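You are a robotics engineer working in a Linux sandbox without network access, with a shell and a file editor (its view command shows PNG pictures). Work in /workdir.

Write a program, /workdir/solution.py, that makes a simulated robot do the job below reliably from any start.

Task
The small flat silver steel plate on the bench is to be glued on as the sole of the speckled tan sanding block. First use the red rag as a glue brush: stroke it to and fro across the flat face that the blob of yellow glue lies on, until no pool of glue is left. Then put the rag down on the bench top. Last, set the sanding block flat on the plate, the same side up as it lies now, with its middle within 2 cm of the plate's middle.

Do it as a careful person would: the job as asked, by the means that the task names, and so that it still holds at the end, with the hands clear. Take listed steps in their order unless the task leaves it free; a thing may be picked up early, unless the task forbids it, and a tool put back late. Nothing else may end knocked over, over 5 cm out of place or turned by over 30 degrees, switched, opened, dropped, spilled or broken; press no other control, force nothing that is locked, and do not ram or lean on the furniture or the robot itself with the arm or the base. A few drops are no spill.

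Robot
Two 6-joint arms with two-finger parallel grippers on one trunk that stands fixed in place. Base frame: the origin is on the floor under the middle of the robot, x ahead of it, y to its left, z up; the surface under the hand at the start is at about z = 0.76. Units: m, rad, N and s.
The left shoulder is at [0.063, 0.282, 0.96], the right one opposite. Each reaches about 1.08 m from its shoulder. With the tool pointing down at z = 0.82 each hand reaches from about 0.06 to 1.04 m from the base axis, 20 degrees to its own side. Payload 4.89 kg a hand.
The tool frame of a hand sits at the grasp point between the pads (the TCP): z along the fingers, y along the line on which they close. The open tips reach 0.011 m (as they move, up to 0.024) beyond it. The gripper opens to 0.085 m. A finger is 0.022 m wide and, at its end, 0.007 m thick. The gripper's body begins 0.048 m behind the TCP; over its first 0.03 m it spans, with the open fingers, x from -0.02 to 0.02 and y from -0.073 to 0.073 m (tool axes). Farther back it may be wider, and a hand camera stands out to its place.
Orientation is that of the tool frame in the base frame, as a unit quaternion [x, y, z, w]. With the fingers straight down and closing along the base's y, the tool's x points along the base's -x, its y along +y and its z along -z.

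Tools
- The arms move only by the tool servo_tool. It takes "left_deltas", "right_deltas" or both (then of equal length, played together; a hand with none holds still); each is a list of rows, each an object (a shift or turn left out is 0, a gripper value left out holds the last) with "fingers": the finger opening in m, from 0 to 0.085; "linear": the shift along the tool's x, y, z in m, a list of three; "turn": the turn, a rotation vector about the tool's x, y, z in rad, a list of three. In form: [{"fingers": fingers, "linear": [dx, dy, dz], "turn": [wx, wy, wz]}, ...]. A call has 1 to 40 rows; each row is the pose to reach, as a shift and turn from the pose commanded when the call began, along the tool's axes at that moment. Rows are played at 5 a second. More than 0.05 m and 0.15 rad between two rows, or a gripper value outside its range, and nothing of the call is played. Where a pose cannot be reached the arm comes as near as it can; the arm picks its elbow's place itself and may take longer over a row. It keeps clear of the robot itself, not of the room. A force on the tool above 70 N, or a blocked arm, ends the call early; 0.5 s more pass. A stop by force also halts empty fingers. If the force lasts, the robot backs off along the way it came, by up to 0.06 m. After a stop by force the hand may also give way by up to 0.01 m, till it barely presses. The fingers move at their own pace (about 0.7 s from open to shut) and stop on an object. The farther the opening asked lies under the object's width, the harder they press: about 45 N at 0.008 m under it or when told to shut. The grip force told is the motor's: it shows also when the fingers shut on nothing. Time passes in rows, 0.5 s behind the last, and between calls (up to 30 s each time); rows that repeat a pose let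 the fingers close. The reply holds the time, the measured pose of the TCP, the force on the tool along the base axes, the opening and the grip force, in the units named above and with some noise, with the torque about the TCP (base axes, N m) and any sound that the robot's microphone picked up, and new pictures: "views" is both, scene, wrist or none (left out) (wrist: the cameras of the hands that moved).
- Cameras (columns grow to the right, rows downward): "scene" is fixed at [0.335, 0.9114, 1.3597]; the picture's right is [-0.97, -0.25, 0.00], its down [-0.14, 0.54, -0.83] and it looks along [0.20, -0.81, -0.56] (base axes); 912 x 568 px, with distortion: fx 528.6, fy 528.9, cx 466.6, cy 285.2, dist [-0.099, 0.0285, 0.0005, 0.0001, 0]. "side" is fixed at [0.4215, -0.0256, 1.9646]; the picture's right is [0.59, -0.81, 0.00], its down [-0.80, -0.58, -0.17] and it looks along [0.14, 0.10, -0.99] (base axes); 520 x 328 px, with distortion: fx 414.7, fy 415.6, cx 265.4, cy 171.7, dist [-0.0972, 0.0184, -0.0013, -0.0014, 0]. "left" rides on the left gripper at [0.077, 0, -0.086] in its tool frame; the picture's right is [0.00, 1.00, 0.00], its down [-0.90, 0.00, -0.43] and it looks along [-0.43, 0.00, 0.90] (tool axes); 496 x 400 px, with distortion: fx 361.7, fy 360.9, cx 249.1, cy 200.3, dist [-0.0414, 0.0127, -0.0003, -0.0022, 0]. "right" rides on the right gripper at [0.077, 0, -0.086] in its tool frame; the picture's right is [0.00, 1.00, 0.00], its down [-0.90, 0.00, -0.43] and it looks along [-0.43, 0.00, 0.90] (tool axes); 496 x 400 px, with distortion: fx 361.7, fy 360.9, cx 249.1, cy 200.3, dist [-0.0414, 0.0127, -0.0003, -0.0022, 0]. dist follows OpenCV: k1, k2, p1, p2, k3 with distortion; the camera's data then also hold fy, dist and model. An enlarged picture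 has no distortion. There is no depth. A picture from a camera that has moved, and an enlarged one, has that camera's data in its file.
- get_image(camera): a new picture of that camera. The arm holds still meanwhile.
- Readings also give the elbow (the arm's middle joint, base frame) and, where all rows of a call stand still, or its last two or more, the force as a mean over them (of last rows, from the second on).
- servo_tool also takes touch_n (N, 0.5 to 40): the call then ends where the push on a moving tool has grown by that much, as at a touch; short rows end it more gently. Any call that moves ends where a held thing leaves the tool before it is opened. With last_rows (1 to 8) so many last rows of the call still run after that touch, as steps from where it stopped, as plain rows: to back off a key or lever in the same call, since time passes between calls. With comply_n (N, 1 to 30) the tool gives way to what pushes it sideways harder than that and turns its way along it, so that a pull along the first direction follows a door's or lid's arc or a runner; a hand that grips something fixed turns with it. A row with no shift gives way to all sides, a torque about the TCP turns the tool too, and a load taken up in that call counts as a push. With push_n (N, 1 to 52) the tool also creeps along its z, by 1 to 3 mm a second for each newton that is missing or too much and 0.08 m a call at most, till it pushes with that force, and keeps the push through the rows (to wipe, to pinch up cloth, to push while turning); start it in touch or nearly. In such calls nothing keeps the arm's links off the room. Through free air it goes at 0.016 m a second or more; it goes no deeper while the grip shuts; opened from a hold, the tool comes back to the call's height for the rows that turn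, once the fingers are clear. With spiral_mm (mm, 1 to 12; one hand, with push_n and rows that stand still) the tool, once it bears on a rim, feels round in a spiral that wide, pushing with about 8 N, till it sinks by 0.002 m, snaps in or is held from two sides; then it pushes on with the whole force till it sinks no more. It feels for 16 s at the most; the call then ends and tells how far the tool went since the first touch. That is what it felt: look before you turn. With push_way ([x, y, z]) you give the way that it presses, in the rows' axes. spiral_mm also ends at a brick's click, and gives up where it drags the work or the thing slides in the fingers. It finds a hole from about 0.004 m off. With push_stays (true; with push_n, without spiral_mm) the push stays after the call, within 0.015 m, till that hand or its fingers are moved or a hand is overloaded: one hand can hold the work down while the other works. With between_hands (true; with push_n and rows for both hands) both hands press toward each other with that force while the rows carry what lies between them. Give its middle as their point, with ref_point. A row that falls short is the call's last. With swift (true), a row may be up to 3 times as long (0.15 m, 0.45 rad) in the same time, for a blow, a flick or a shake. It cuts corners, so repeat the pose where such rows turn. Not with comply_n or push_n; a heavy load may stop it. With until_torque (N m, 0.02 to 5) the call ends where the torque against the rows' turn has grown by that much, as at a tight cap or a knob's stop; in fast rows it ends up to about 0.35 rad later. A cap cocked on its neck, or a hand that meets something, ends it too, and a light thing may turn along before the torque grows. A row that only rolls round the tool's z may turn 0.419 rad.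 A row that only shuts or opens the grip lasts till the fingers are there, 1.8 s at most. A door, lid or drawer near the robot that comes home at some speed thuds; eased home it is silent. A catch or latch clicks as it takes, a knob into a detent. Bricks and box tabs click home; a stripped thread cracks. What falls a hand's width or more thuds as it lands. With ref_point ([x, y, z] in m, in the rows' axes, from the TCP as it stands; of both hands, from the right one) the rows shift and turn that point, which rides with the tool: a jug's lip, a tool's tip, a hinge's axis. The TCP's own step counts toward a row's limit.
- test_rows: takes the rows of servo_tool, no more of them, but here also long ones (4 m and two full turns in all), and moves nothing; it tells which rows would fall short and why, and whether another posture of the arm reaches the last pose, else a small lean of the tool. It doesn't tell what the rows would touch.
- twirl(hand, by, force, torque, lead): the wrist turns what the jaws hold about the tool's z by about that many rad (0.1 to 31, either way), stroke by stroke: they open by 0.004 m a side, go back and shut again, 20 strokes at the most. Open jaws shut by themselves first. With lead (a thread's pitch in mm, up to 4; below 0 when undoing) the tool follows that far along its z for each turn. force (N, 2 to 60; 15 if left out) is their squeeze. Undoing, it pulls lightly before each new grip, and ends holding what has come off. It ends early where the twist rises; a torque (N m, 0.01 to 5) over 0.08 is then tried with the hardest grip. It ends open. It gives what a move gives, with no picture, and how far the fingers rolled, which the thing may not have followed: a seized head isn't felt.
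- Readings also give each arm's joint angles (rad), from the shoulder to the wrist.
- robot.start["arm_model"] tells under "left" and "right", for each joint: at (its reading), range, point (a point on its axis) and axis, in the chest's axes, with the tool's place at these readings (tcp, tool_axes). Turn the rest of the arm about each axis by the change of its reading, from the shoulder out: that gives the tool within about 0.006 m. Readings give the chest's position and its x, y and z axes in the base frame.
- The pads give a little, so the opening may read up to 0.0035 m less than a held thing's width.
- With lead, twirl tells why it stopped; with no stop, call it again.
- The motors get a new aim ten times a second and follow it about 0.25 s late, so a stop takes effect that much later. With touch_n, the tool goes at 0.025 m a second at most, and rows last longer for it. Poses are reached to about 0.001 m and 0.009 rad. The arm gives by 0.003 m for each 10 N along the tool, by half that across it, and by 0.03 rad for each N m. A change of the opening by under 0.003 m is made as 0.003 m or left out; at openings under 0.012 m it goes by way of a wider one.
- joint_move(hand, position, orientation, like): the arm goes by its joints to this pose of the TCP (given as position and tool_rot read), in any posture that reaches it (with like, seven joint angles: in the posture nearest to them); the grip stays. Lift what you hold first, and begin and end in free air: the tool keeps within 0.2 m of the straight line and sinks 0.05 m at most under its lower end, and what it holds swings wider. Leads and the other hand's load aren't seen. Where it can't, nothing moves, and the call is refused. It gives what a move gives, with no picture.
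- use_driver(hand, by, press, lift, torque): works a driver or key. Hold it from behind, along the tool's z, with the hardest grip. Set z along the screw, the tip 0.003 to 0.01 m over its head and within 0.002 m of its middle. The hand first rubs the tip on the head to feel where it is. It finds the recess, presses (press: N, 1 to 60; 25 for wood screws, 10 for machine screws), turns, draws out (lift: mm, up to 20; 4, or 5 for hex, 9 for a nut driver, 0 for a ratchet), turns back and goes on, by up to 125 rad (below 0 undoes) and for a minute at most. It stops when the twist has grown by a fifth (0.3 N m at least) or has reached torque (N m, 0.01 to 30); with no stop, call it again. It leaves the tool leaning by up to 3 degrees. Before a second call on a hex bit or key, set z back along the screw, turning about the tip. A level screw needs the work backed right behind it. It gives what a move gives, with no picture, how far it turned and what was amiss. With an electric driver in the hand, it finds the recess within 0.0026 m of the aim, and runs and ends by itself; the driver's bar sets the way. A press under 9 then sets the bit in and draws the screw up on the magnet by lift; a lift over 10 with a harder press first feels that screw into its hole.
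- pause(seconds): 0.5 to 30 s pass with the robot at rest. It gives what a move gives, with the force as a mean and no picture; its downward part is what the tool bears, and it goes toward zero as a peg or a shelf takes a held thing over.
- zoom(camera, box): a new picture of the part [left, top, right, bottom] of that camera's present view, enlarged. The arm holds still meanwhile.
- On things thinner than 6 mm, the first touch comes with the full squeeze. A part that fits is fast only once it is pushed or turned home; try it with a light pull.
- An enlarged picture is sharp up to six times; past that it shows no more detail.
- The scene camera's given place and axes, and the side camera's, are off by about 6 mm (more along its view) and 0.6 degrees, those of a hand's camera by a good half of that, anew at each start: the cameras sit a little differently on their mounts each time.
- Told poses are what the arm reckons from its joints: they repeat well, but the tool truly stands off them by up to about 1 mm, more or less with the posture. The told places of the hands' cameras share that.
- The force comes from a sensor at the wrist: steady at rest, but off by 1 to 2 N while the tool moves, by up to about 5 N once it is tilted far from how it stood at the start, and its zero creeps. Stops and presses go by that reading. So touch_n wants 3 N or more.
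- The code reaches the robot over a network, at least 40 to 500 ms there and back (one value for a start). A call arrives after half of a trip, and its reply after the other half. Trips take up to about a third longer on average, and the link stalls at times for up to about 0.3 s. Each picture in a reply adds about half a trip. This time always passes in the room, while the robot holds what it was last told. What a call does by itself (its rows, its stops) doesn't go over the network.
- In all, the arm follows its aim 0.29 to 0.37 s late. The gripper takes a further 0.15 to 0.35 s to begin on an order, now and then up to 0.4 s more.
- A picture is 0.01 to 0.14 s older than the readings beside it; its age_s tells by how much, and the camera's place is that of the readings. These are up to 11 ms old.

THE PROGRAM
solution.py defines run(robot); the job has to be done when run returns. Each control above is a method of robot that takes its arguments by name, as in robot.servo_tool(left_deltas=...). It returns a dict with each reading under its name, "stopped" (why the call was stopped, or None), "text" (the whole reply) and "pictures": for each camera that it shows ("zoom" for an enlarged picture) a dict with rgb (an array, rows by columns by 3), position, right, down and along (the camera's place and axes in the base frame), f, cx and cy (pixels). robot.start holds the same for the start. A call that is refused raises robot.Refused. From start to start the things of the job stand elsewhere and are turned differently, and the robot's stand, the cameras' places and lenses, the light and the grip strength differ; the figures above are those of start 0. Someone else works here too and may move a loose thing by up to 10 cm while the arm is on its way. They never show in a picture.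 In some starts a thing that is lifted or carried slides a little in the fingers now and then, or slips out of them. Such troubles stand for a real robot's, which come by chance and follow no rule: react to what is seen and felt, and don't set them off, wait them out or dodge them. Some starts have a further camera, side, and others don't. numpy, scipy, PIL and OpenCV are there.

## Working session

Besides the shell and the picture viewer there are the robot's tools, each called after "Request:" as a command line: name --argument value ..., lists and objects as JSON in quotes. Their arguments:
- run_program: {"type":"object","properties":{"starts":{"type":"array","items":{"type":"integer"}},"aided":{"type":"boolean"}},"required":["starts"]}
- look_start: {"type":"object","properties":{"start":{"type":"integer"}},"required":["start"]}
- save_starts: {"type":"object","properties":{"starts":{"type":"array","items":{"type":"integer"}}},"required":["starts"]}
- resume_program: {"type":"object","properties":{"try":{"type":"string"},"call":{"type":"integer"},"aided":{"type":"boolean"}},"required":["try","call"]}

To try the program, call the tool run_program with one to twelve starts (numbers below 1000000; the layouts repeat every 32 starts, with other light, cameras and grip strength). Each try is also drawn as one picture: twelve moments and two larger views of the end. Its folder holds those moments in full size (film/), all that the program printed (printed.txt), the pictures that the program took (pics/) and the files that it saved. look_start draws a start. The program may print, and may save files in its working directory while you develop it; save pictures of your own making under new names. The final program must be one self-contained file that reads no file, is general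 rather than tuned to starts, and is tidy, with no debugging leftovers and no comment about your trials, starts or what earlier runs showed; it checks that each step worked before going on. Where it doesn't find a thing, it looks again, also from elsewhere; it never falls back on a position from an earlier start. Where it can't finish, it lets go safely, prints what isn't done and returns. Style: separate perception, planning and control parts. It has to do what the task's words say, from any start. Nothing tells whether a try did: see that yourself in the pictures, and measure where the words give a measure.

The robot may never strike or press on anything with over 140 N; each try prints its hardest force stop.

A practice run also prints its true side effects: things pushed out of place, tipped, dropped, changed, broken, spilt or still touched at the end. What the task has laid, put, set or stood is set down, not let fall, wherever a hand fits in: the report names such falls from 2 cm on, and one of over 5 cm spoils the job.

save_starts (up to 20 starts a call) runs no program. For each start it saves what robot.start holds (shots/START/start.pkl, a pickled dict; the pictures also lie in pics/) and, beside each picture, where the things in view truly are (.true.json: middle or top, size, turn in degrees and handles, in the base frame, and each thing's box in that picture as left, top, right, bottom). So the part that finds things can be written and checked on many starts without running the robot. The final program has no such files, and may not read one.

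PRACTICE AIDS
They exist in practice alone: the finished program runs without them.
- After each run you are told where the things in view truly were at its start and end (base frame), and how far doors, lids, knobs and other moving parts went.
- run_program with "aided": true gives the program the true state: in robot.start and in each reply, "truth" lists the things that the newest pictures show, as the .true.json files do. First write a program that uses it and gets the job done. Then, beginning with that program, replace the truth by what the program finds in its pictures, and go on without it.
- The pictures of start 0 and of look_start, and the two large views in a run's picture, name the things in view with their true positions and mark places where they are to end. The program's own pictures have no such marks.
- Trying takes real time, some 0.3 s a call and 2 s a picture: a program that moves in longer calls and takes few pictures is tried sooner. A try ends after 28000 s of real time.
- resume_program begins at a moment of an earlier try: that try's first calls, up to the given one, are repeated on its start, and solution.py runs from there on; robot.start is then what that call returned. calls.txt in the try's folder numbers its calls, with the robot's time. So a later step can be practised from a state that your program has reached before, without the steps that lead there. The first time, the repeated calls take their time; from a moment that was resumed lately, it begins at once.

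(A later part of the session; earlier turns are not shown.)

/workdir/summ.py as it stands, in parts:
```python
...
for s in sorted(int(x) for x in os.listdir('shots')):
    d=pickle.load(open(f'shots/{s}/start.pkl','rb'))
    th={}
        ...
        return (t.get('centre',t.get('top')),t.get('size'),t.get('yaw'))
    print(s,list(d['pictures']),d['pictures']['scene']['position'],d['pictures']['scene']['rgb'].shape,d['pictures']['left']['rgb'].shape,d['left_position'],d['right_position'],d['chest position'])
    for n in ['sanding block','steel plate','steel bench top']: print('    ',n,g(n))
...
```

```bash
cd /workdir; mkdir -p view; cat > mont.py <<'E'
import pickle,sys,cv2,numpy as np
def mont(ims,cols,w=None):
    if w: ims=[cv2.resize(i,(w,int(i.shape[0]*w/i.shape[1])),interpolation=cv2.INTER_AREA if w<i.shape[1] else cv2.INTER_CUBIC) for i in ims]
    H=max(i.shape[0] for i in ims);W=max(i.shape[1] for i in ims)
    rows=(len(ims)+cols-1)//cols
    o=np.zeros((rows*H,cols*W,3),np.uint8)
    for k,i in enumerate(ims): o[(k//cols)*H:(k//cols)*H+i.shape[0],(k%cols)*W:(k%cols)*W+i.shape[1]]=i
    return o
def lab(i,t):
    i=np.ascontiguousarray(i).copy();cv2.putText(i,str(t),(5,25),0,0.8,(0,255,0),2);return i
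def save(n,i): cv2.imwrite(n,i[...,::-1])
if __name__=='__main__':
    D=[pickle.load(open(f'shots/{s}/start.pkl','rb')) for s in range(32)]
    for k in range(2):
        save(f'view/scene{k}.png',mont([lab(D[s]['pictures']['scene']['rgb'],s) for s in range(16*k,16*k+16)],4,500))
        save(f'view/left{k}.png',mont([lab(D[s]['pictures']['left']['rgb'],s) for s in range(16*k,16*k+16)],4,480))
        save(f'view/side{k}.png',mont([lab(D[s]['pictures']['side']['rgb'],s) for s in range(16*k,16*k+16)],4,500))
E
python3 mont.py
```

```text
(no output)
```

View /workdir/view/scene0.png

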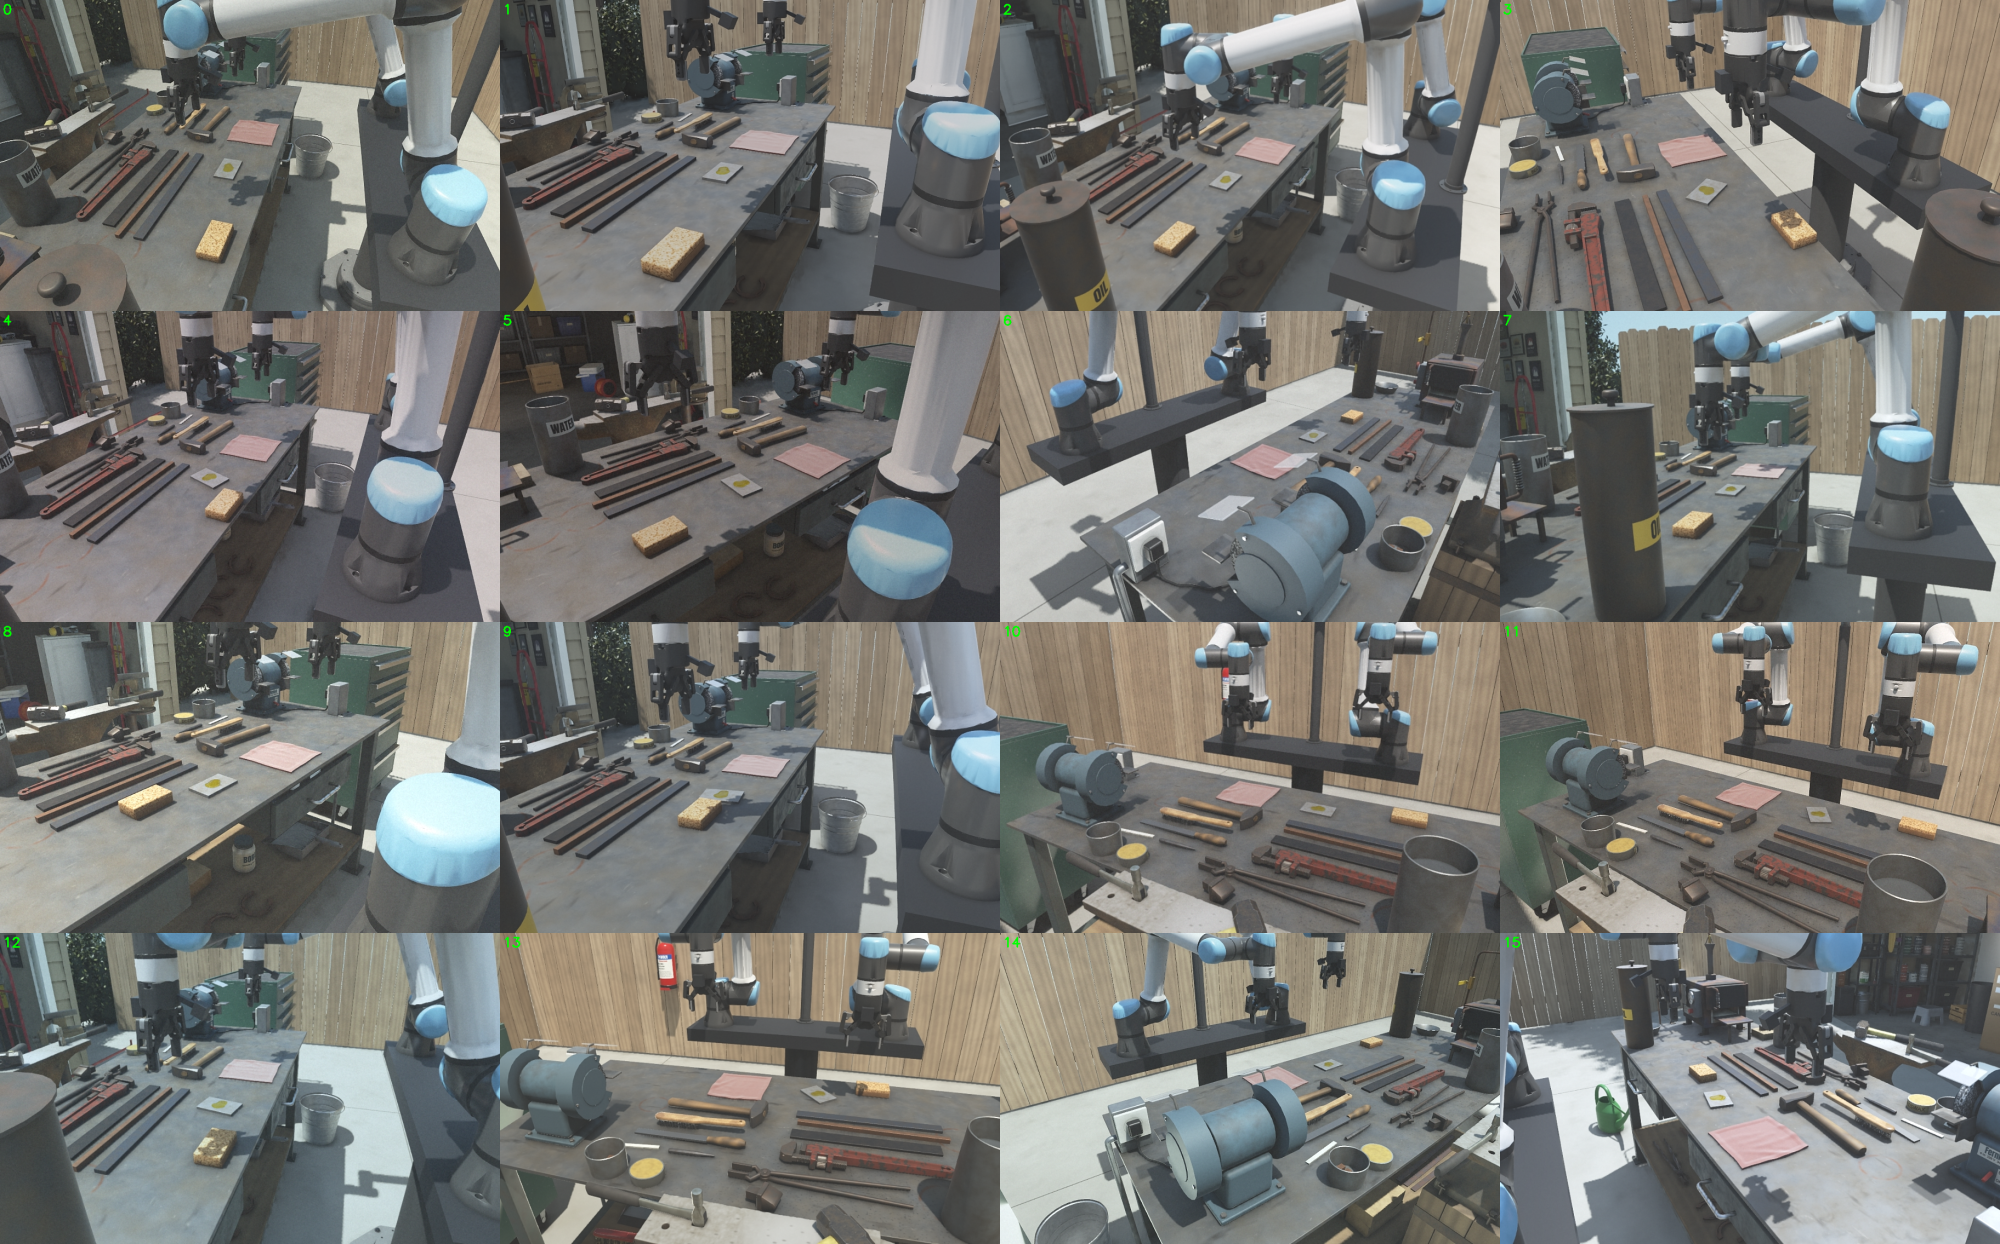

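View /workdir/view/left0.png

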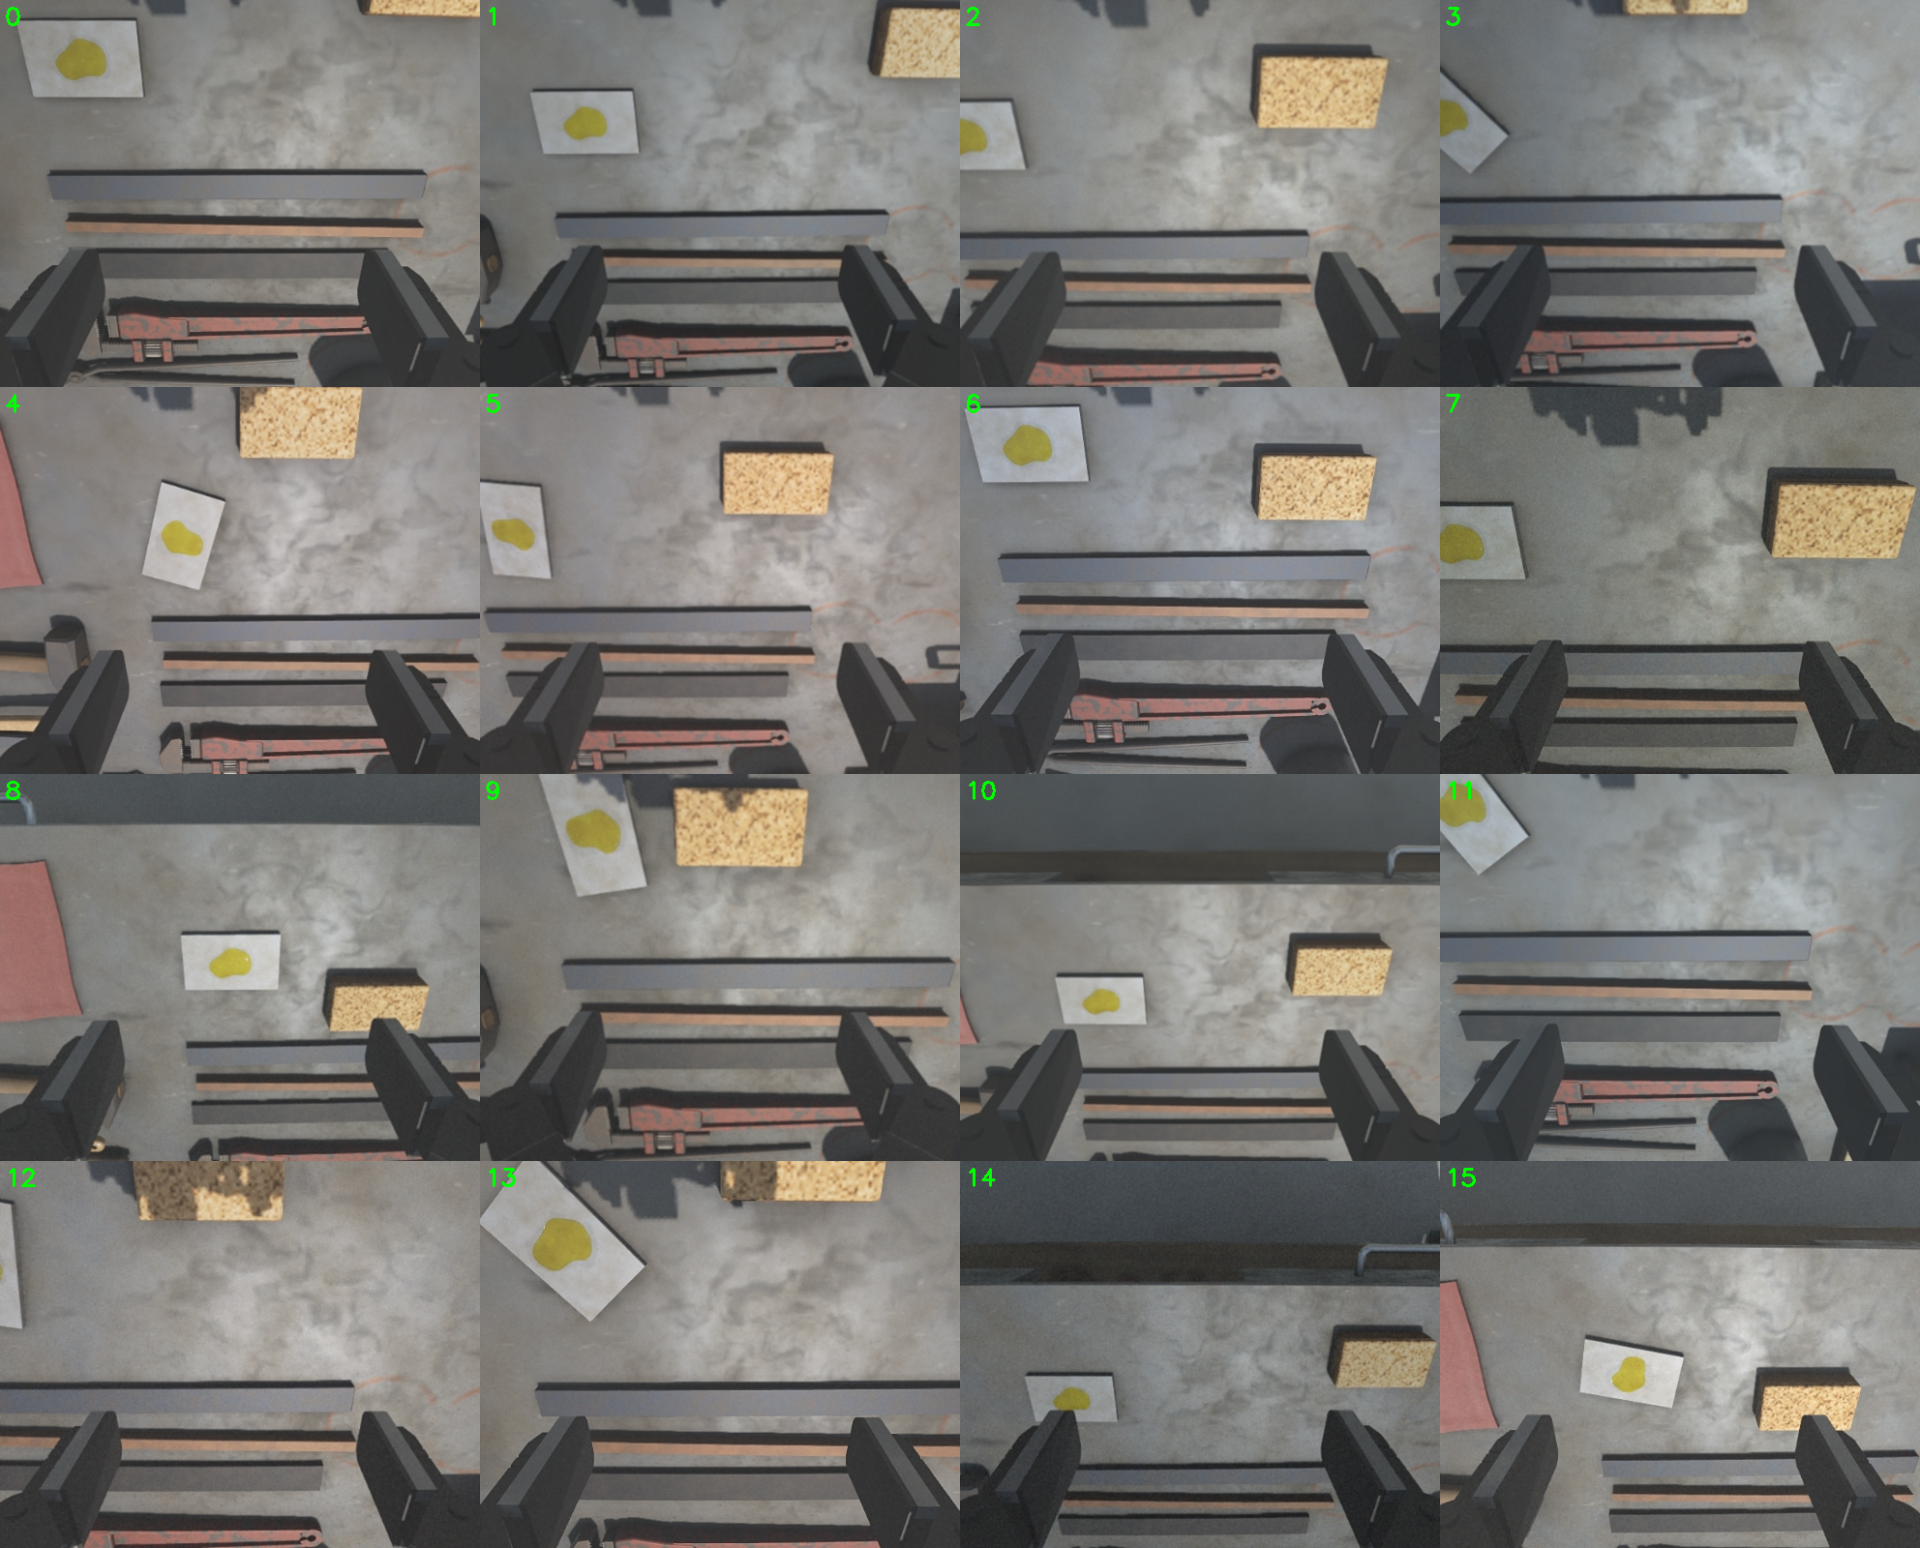

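View /workdir/view/left1.png

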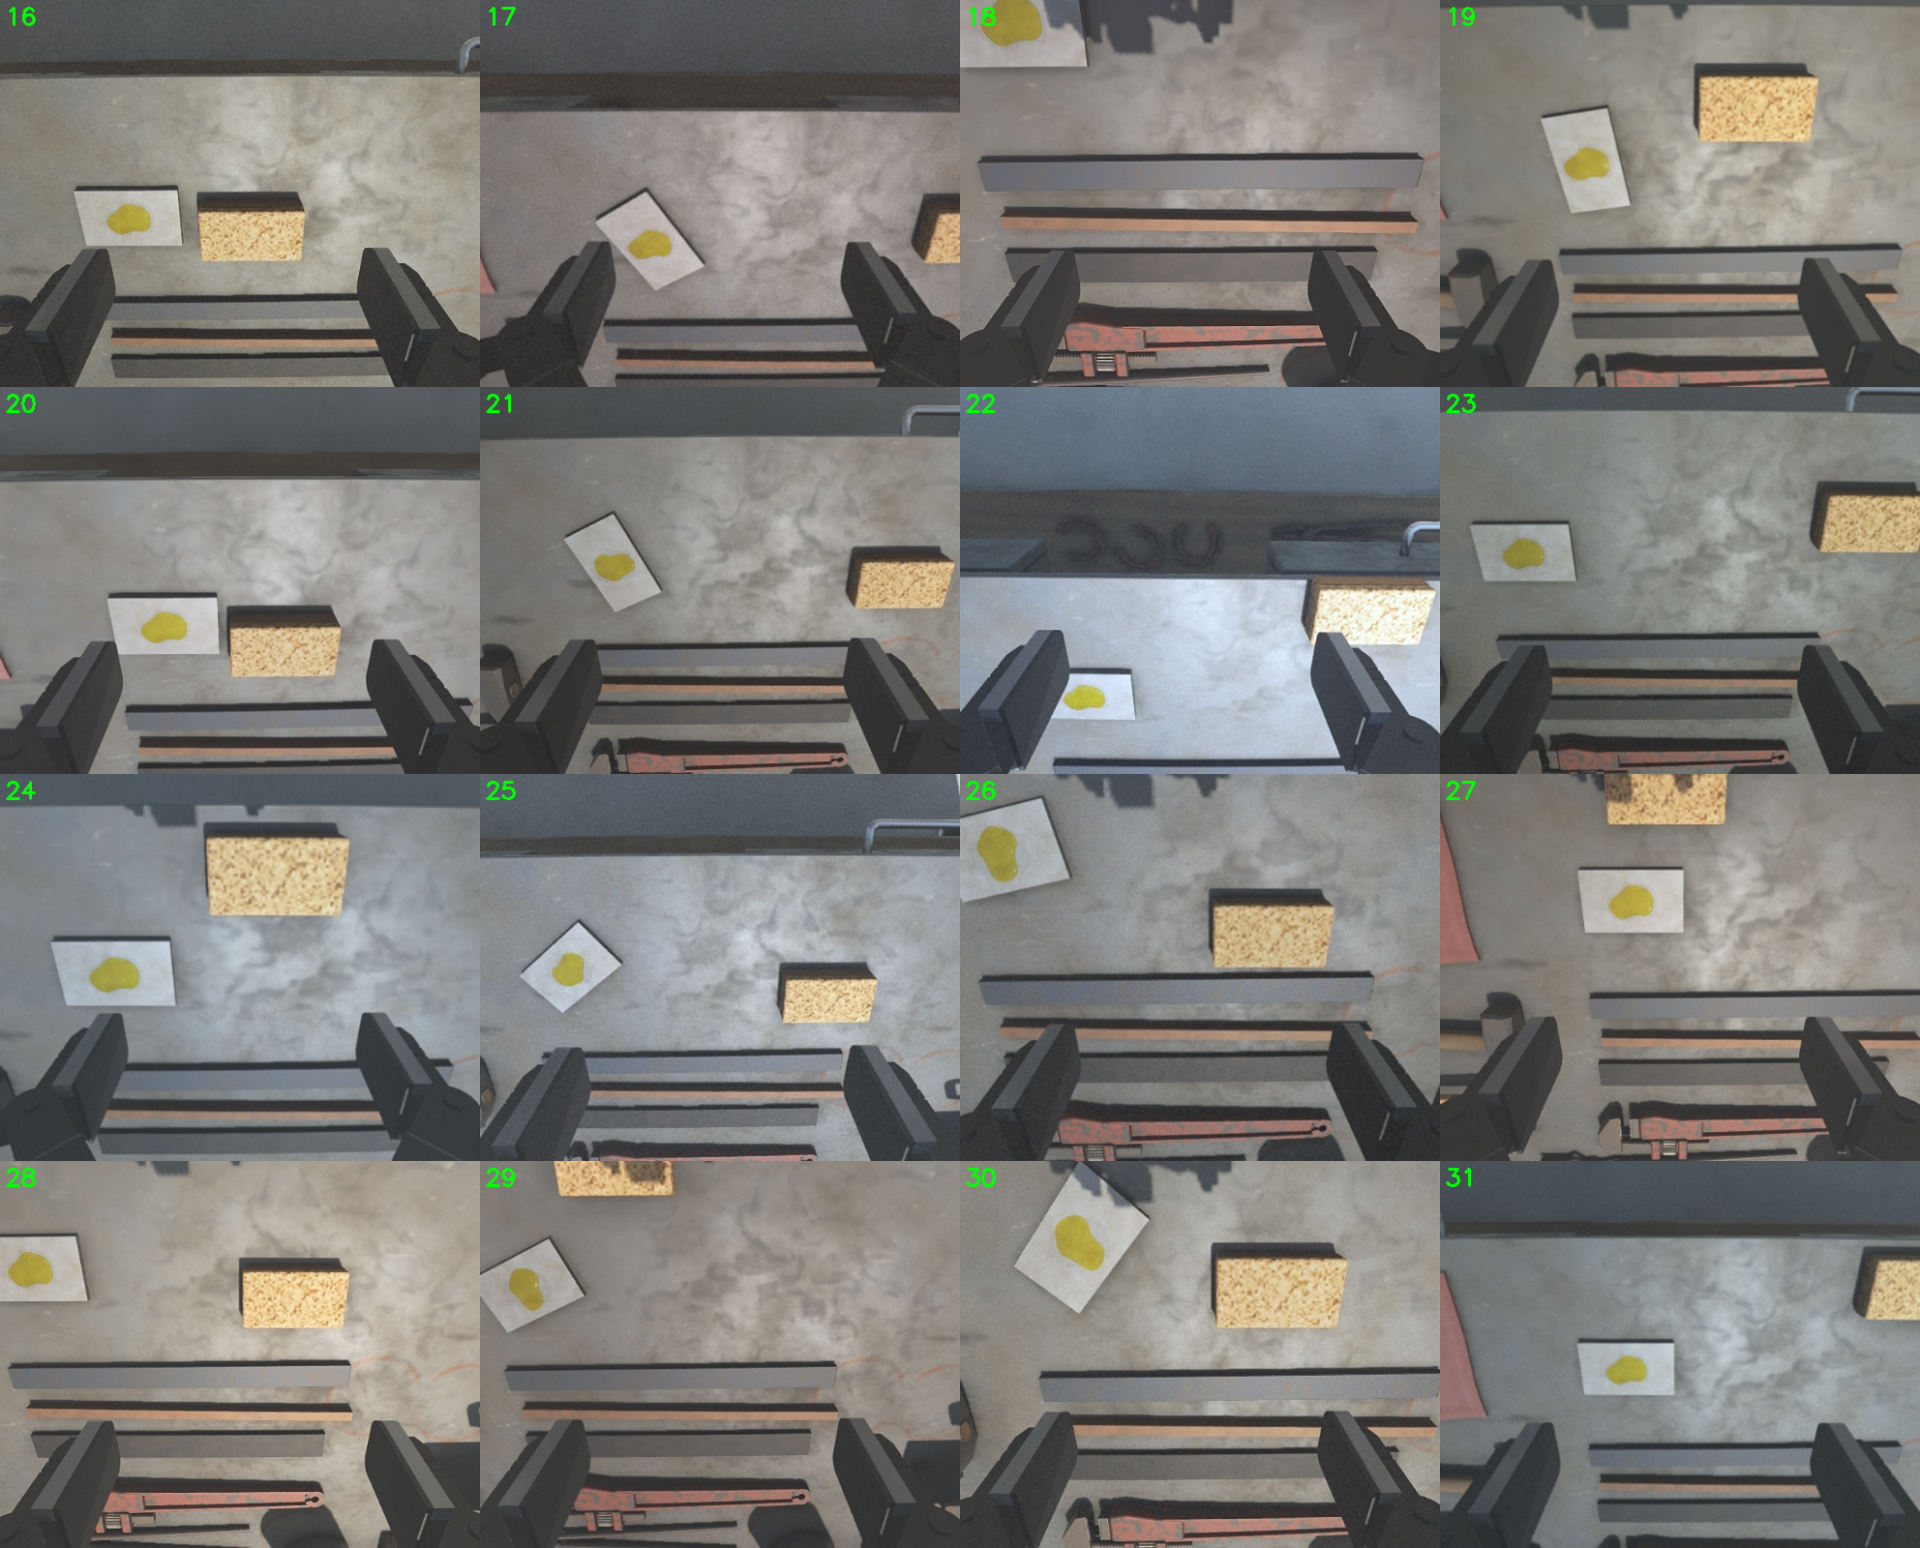

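View /workdir/view/scene1.png

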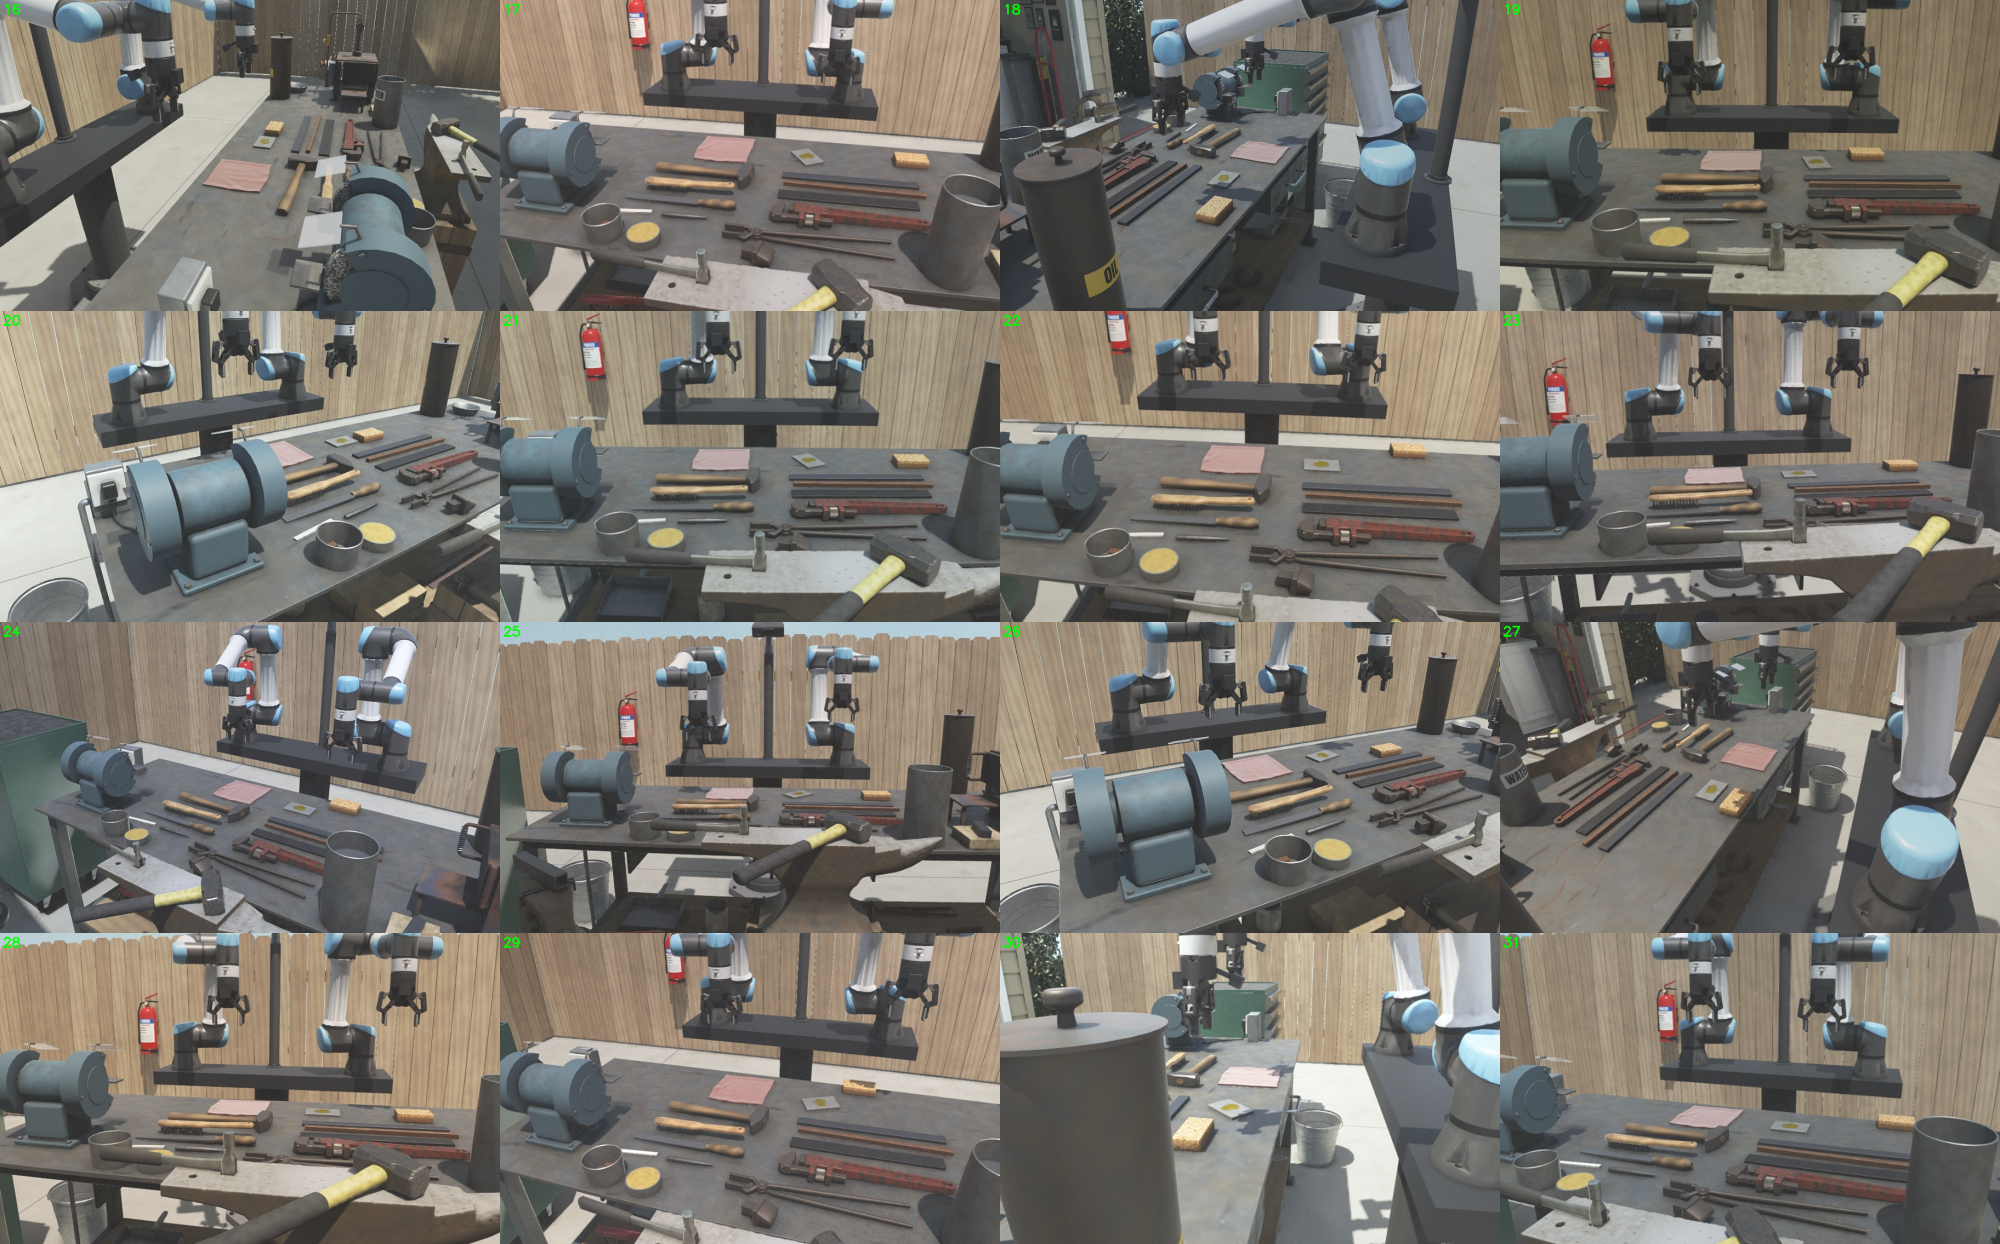

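```bash
cd /workdir; cat > devlib.py <<'E'
import numpy as np, cv2
from scipy.spatial.transform import Rotation as Rot
np.set_printoptions(precision=4, suppress=True)
DOWN=np.diag([-1.,1.,-1.])
def down(yaw=0.,): return Rot.from_euler('z',yaw).as_matrix()@DOWN
def project(p,X):
    X=np.atleast_2d(X)-p['position']
    x,y,z=X@p['right'],X@p['down'],X@p['along']
    x,y=x/z,y/z
    k1,k2,p1,p2,k3=p.get('dist',np.zeros(5)) if p.get('dist') is not None else np.zeros(5)
    r=x*x+y*y;g=1+k1*r+k2*r*r+k3*r**3
    return np.c_[p['cx']+p['f']*(x*g+2*p1*x*y+p2*(r+2*x*x)),p['cy']+p.get('fy',p['f'])*(y*g+p1*(r+2*y*y)+2*p2*x*y)]
class Rb:
    def __init__(s,robot): s.r=robot; s.last=robot.start; s.n=0
    def pos(s,h): return np.array(s.last[h+'_position'])
    def rot(s,h): return Rot.from_quat(s.last[h+'_tool_rot']).as_matrix()
    def rep(s,h,tag=''):
        l=s.last
        print(f"[{tag}] t={l['t']:.1f} {h} p={s.pos(h)} F={l[h+'_force']} T={l[h+'_wrist_torque']} op={l[h+'_opening']} g={l[h+'_grasp_force']} stop={l['stopped']}")
        ex=[x for x in l['text'].split('\n') if not x.startswith(('left_','right_','chest','t:'))]
        if ex: print('    ',ex)
    def rows(s,h,pts,step=0.04,R=None,fingers=None,hold=0):
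        p0,R0=s.pos(h),s.rot(h)
        pts=[p0]+[np.array(p,float) for p in pts]
        rv=Rot.from_matrix(R0.T@(R0 if R is None else R)).as_rotvec()
        P=[]
        for a,b in zip(pts,pts[1:]):
            n=max(1,int(np.ceil(np.linalg.norm(b-a)/step)))
            if len(pts)==2: n=max(n,int(np.ceil(np.linalg.norm(rv)/0.14)))
            P+=[a+(b-a)*(i+1)/n for i in range(n)]
        rows=[]
        for i,p in enumerate(P):
            r={'linear':(R0.T@(p-p0)).tolist(),'turn':(rv*(i+1)/len(P)).tolist()}
            if fingers is not None: r['fingers']=fingers
            rows.append(r)
        return rows+[rows[-1]]*hold
    def go(s,h,p,R=None,fingers=None,step=0.04,hold=0,tag='go',**k):
        pts=p if np.ndim(p)==2 else [p]
        s.last=s.r.servo_tool(**{h+'_deltas':s.rows(h,pts,step,R,fingers,hold)},**k); s.rep(h,tag); return s.last
    def raw(s,h,rows,tag='raw',**k):
        s.last=s.r.servo_tool(**{h+'_deltas':rows},**k); s.rep(h,tag); return s.last
    def zoom(s,cam,X,rad,name):
        p=s.r.start['pictures'][cam] if cam in s.r.start['pictures'] else CAMS[cam]
        u=project(p,X)[0]; r=rad*p['f']/np.linalg.norm(X-p['position'])
        H,W=p['rgb'].shape[:2]
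        box=[int(max(0,u[0]-r*1.3)),int(max(0,u[1]-r)),int(min(W,u[0]+r*1.3)),int(min(H,u[1]+r))]
        o=s.r.zoom(camera=cam,box=box); s.save(name,o['pictures']['zoom']); return o
    def pic(s,cam,name):
        o=s.r.get_image(camera=cam); s.save(name,o['pictures'][cam]); return o
    def save(s,name,p):
        cv2.imwrite(f'x{s.n:02d}_{name}.png',p['rgb'][...,::-1]); s.n+=1
def truth(o):
    t=o['truth']
    if isinstance(t,dict): t=t['things']
    return {x['name']:x for x in t}
E
cat > exp.py <<'E'
def run(robot):
    b=Rb(robot); T=truth(robot.start)
    rag=np.array(T['shop rag']['centre']); pl=np.array(T['steel plate']['centre'])
    b.go('right',[rag[0]-0.03,rag[1],0.98],down())
    b.pic('right','above')
    b.go('right',[rag[0],rag[1],0.80],down(),fingers=0.06,hold=2)
    b.go('right',[rag[0],rag[1],0.76],down(),step=0.004,touch_n=4,tag='touch')
    b.zoom('scene',rag+[0,0,.03],0.12,'touch')
    b.raw('right',[{}]*3+[{'fingers':0.0}]*8,push_n=8,tag='pinch')
    b.zoom('scene',rag+[0,0,.03],0.12,'pinch')
    b.pic('right','pinch')
    b.go('right',[rag[0],rag[1],0.95],down(),step=0.02,tag='lift')
    o=b.zoom('scene',rag+[0,0,.12],0.14,'lift')
    print(truth(o).get('shop rag'))
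    b.pic('right','lift')
E
cat devlib.py exp.py > solution.py
```

```text
(no output)
```

Request:
run_program --starts '[8]' --aided true

```text
start 8: the program ran to its end; ended at 16 s after 11 calls; force stops 0; side effects: rag is still touched; picture: runs/003_start8/film.png
truly, at the start (base frame, m): shop rag middle [0.613, -0.132, 0.763], its own corners [[0.515, -0.039, 0.763], [0.519, -0.225, 0.763], [0.705, -0.222, 0.765], [0.701, -0.037, 0.763]], 100% lying open; steel bench top top [0.835, 0.08, 0.76], turned -90.0 degrees; sanding block middle [0.681, 0.322, 0.775], turned -90.0 degrees; steel plate middle [0.63, 0.15, 0.764], turned -90.0 degrees; safety goggles middle [0.62, -0.25, 0.652], turned -90.0 degrees; flat bar middle [0.762, 0.3, 0.765], turned -89.0 degrees; right bench drawer middle [0.628, -0.17, 0.644], slid to 0.0 (shut 0.0, open 0.33); cross-peen hammer middle [0.806, -0.158, 0.776], turned -93.0 degrees; tape measure middle [0.58, -0.03, 0.652], turned -90.0 degrees; square bar middle [0.815, 0.31, 0.767], turned -91.0 degrees; wire brush middle [0.905, -0.17, 0.78], turned -88.0 degrees
truly, at the end (base frame, m): shop rag middle [0.618, -0.14, 0.892], its own corners [[0.555, -0.151, 0.837], [0.592, -0.175, 0.837], [0.676, -0.168, 0.843], [0.688, -0.12, 0.843]], 25% lying open; steel bench top top [0.835, 0.08, 0.76], turned -90.0 degrees; sanding block middle [0.681, 0.322, 0.775], turned -90.0 degrees; steel plate middle [0.63, 0.15, 0.764], turned -90.0 degrees; cross-peen hammer middle [0.806, -0.158, 0.776], turned -93.0 degrees; right bench drawer middle [0.628, -0.17, 0.644], slid to 0.0 (shut 0.0, open 0.33); tape measure middle [0.58, -0.03, 0.652], turned -90.0 degrees; safety goggles middle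 [0.62, -0.25, 0.652], turned -90.0 degrees; wire brush middle [0.905, -0.17, 0.78], turned -88.0 degrees; flat bar middle [0.762, 0.3, 0.765], turned -89.0 degrees; hand file middle [0.965, -0.178, 0.769], turned -91.0 degrees; square bar middle [0.815, 0.31, 0.767], turned -91.0 degrees
truly, parts that move: right bench drawer slides from 0 (shut) to 330 (open) mm: 0 at the start, 0 to 0 on the way, 0 at the end
[go] t=1.4 right p=[ 0.5827 -0.1314  0.9797] F=[0.5, -0.5, 0.0] T=[0.08, 0.07, -0.01] op=0.0851 g=0.1 stop=None
     ["right joints allow a turn about the tool's z of: [2.793, -3.316]"]
[go] t=3.9 right p=[ 0.6133 -0.1315  0.8004] F=[0.3, -0.1, -0.4] T=[0.05, 0.05, 0.01] op=0.0605 g=0.1 stop=None
     ["right joints allow a turn about the tool's z of: [2.793, -3.316]"]
[touch] t=6.1 right p=[ 0.6142 -0.1322  0.7826] F=[-0.1, -0.3, 2.4] T=[0.03, 0.02, -0.02] op=0.0605 g=0.0 stop=stopped in row 7 (right hand): the force on the tool changed by as much as was asked; the commanded pose now lies on the row's line, as far along as the tool got
     ["right joints allow a turn about the tool's z of: [2.793, -3.316]", "stopped in row 7 (right hand): the force on the tool changed by as much as was asked; the commanded pose now lies on the row's line, as far along as the tool got"]
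[pinch] t=11.5 right p=[ 0.6143 -0.1323  0.7871] F=[0.1, 0.3, 7.6] T=[0.09, -0.01, 0.02] op=0.0048 g=40.0 stop=None
     ["right joints allow a turn about the tool's z of: [2.793, -3.316]"]
[lift] t=14.8 right p=[ 0.6133 -0.1317  0.9462] F=[-0.1, -0.4, -0.6] T=[0.06, -0.02, -0.01] op=0.0048 g=40.1 stop=None
     ["right joints allow a turn about the tool's z of: [2.793, -3.316]"]
{'name': 'shop rag', 'centre': [0.617, -0.14, 0.893], 'corners': [[0.701, -0.121, 0.907], [0.561, -0.113, 0.858], [0.557, -0.182, 0.897], [0.688, -0.175, 0.898]], 'top_z': 0.947, 'own_corners': [[0.551, -0.155, 0.839], [0.586, -0.176, 0.837], [0.676, -0.169, 0.844], [0.688, -0.121, 0.843]], 'lies_open': 0.25}
```

```bash
cd /workdir; ls runs/003_start8 runs/003_start8/*/; cat runs/003_start8/calls.txt; cat > mx.py <<'E'
import sys,glob,cv2,os
from mont import *
d=sys.argv[1]; pat=sys.argv[2] if len(sys.argv)>2 else 'x*.png'
cols=int(sys.argv[3]) if len(sys.argv)>3 else 3
w=int(sys.argv[4]) if len(sys.argv)>4 else 560
fs=sorted(f for q in pat.split(',') for f in glob.glob(os.path.join(d,q)))
save('view/m.png',mont([lab(cv2.resize(cv2.imread(f),None,fx=w/cv2.imread(f).shape[1],fy=w/cv2.imread(f).shape[1],interpolation=cv2.INTER_AREA)[...,::-1],os.path.basename(f)[:-4]) for f in fs],cols))
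print(len(fs))
E
python3 mx.py runs/003_start8
```

```text
runs/003_start8:
calls.txt
film
film.png
pics
printed.txt
solution.py
x00_above.png
x01_touch.png
x02_pinch.png
x03_pinch.png
x04_lift.png
x05_lift.png

runs/003_start8/film/:
00_0s.png
01_0s.png
02_6s.png
03_6s.png
04_6s.png
05_6s.png
06_12s.png
07_12s.png
08_12s.png
09_12s.png
10_16s.png
11_16s.png

runs/003_start8/pics/:
000_left.json
000_left.png
000_right.json
000_right.png
000_scene.json
000_scene.png
000_side.json
000_side.png
002_right.json
002_right.png
006_zoom.json
006_zoom.png
009_zoom.json
009_zoom.png
010_right.json
010_right.png
012_zoom.json
012_zoom.png
013_right.json
013_right.png
1 1.4 s servo_tool
2 1.6 s get_image
3 3.9 s servo_tool
4 6.1 s servo_tool
5 6.3 s zoom
6 11.5 s servo_tool
7 11.7 s zoom
8 12.1 s get_image
9 14.8 s servo_tool
10 15.1 s zoom
11 15.5 s get_image
6
```

View /workdir/view/m.png

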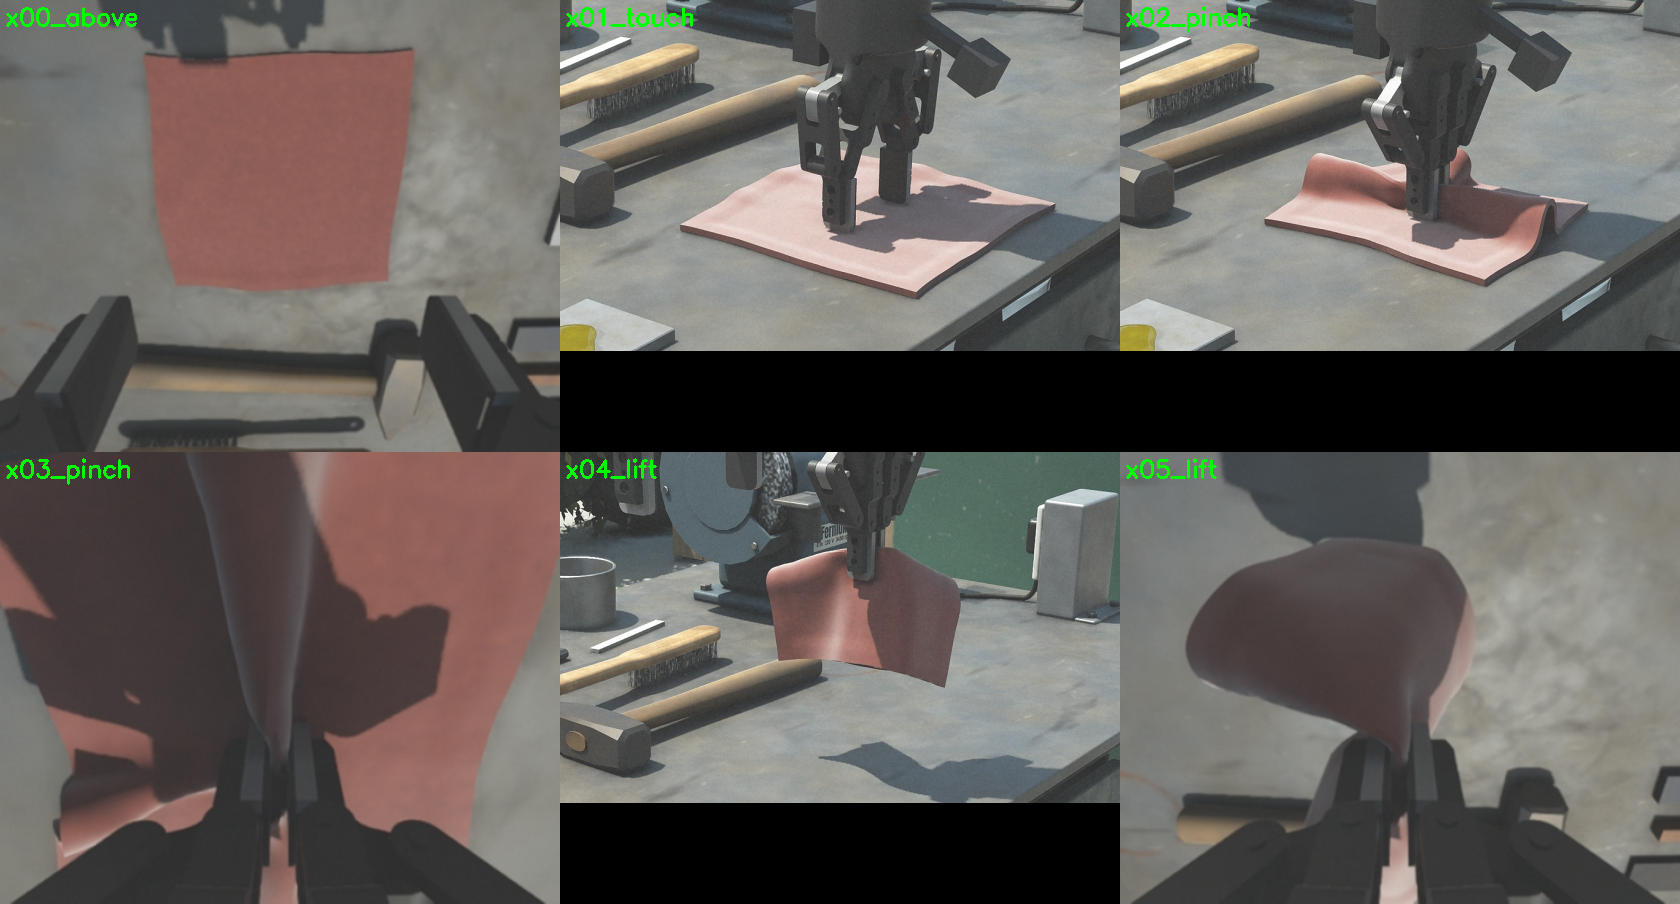

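```bash
cd /workdir; cat > exp.py <<'E'
def run(robot):
    b=Rb(robot); T=truth(robot.start)
    rag=np.array(T['shop rag']['centre']); pl=np.array(T['steel plate']['centre'])
    b.go('left',[0.55,0.45,1.05],down())
    b.zoom('scene',pl,0.06,'plate0')
    b.go('right',[rag[0],rag[1],0.80],down(),fingers=0.06,hold=2)
    b.go('right',[rag[0],rag[1],0.76],down(),step=0.004,touch_n=4,tag='touch')
    b.raw('right',[{}]*3+[{'fingers':0.0}]*8,push_n=8,tag='pinch')
    b.go('right',[rag[0],rag[1],0.92],down(),step=0.02,tag='lift')
    b.go('right',[pl[0],pl[1],0.90],down(),step=0.02,tag='over')
    b.zoom('scene',pl+[0,0,.06],0.12,'over')
    b.go('right',[pl[0],pl[1],0.84],down(),step=0.01,tag='low')
    b.zoom('scene',pl+[0,0,.03],0.12,'low')
    b.go('right',[pl[0],pl[1],0.78],down(),step=0.004,touch_n=3,tag='touch')
    b.zoom('scene',pl+[0,0,.03],0.12,'touch')
    z=b.pos('right')[2]
    for k in range(2):
        z=b.pos('right')[2]
        b.go('right',[[pl[0],pl[1]+.03,z]],step=0.01,push_n=3,tag='stroke')
        b.zoom('scene',pl+[0,0,.03],0.12,'s+')
        z=b.pos('right')[2]
        b.go('right',[[pl[0],pl[1]-.03,z]],step=0.01,push_n=3,tag='stroke')
        b.zoom('scene',pl+[0,0,.03],0.12,'s-')
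    b.go('right',[pl[0],pl[1]-.03,0.92],down(),step=0.01,tag='lift')
    b.zoom('scene',pl+[0,0,.06],0.12,'up')
    o=b.zoom('scene',pl,0.06,'plate1')
    print(truth(o))
    b.go('right',[rag[0],rag[1],0.92],down(),step=0.02,tag='back')
    b.go('left',[pl[0],pl[1],0.90],down())
    b.pic('left','plate')
E
cat devlib.py exp.py > solution.py
```

```text
(no output)
```

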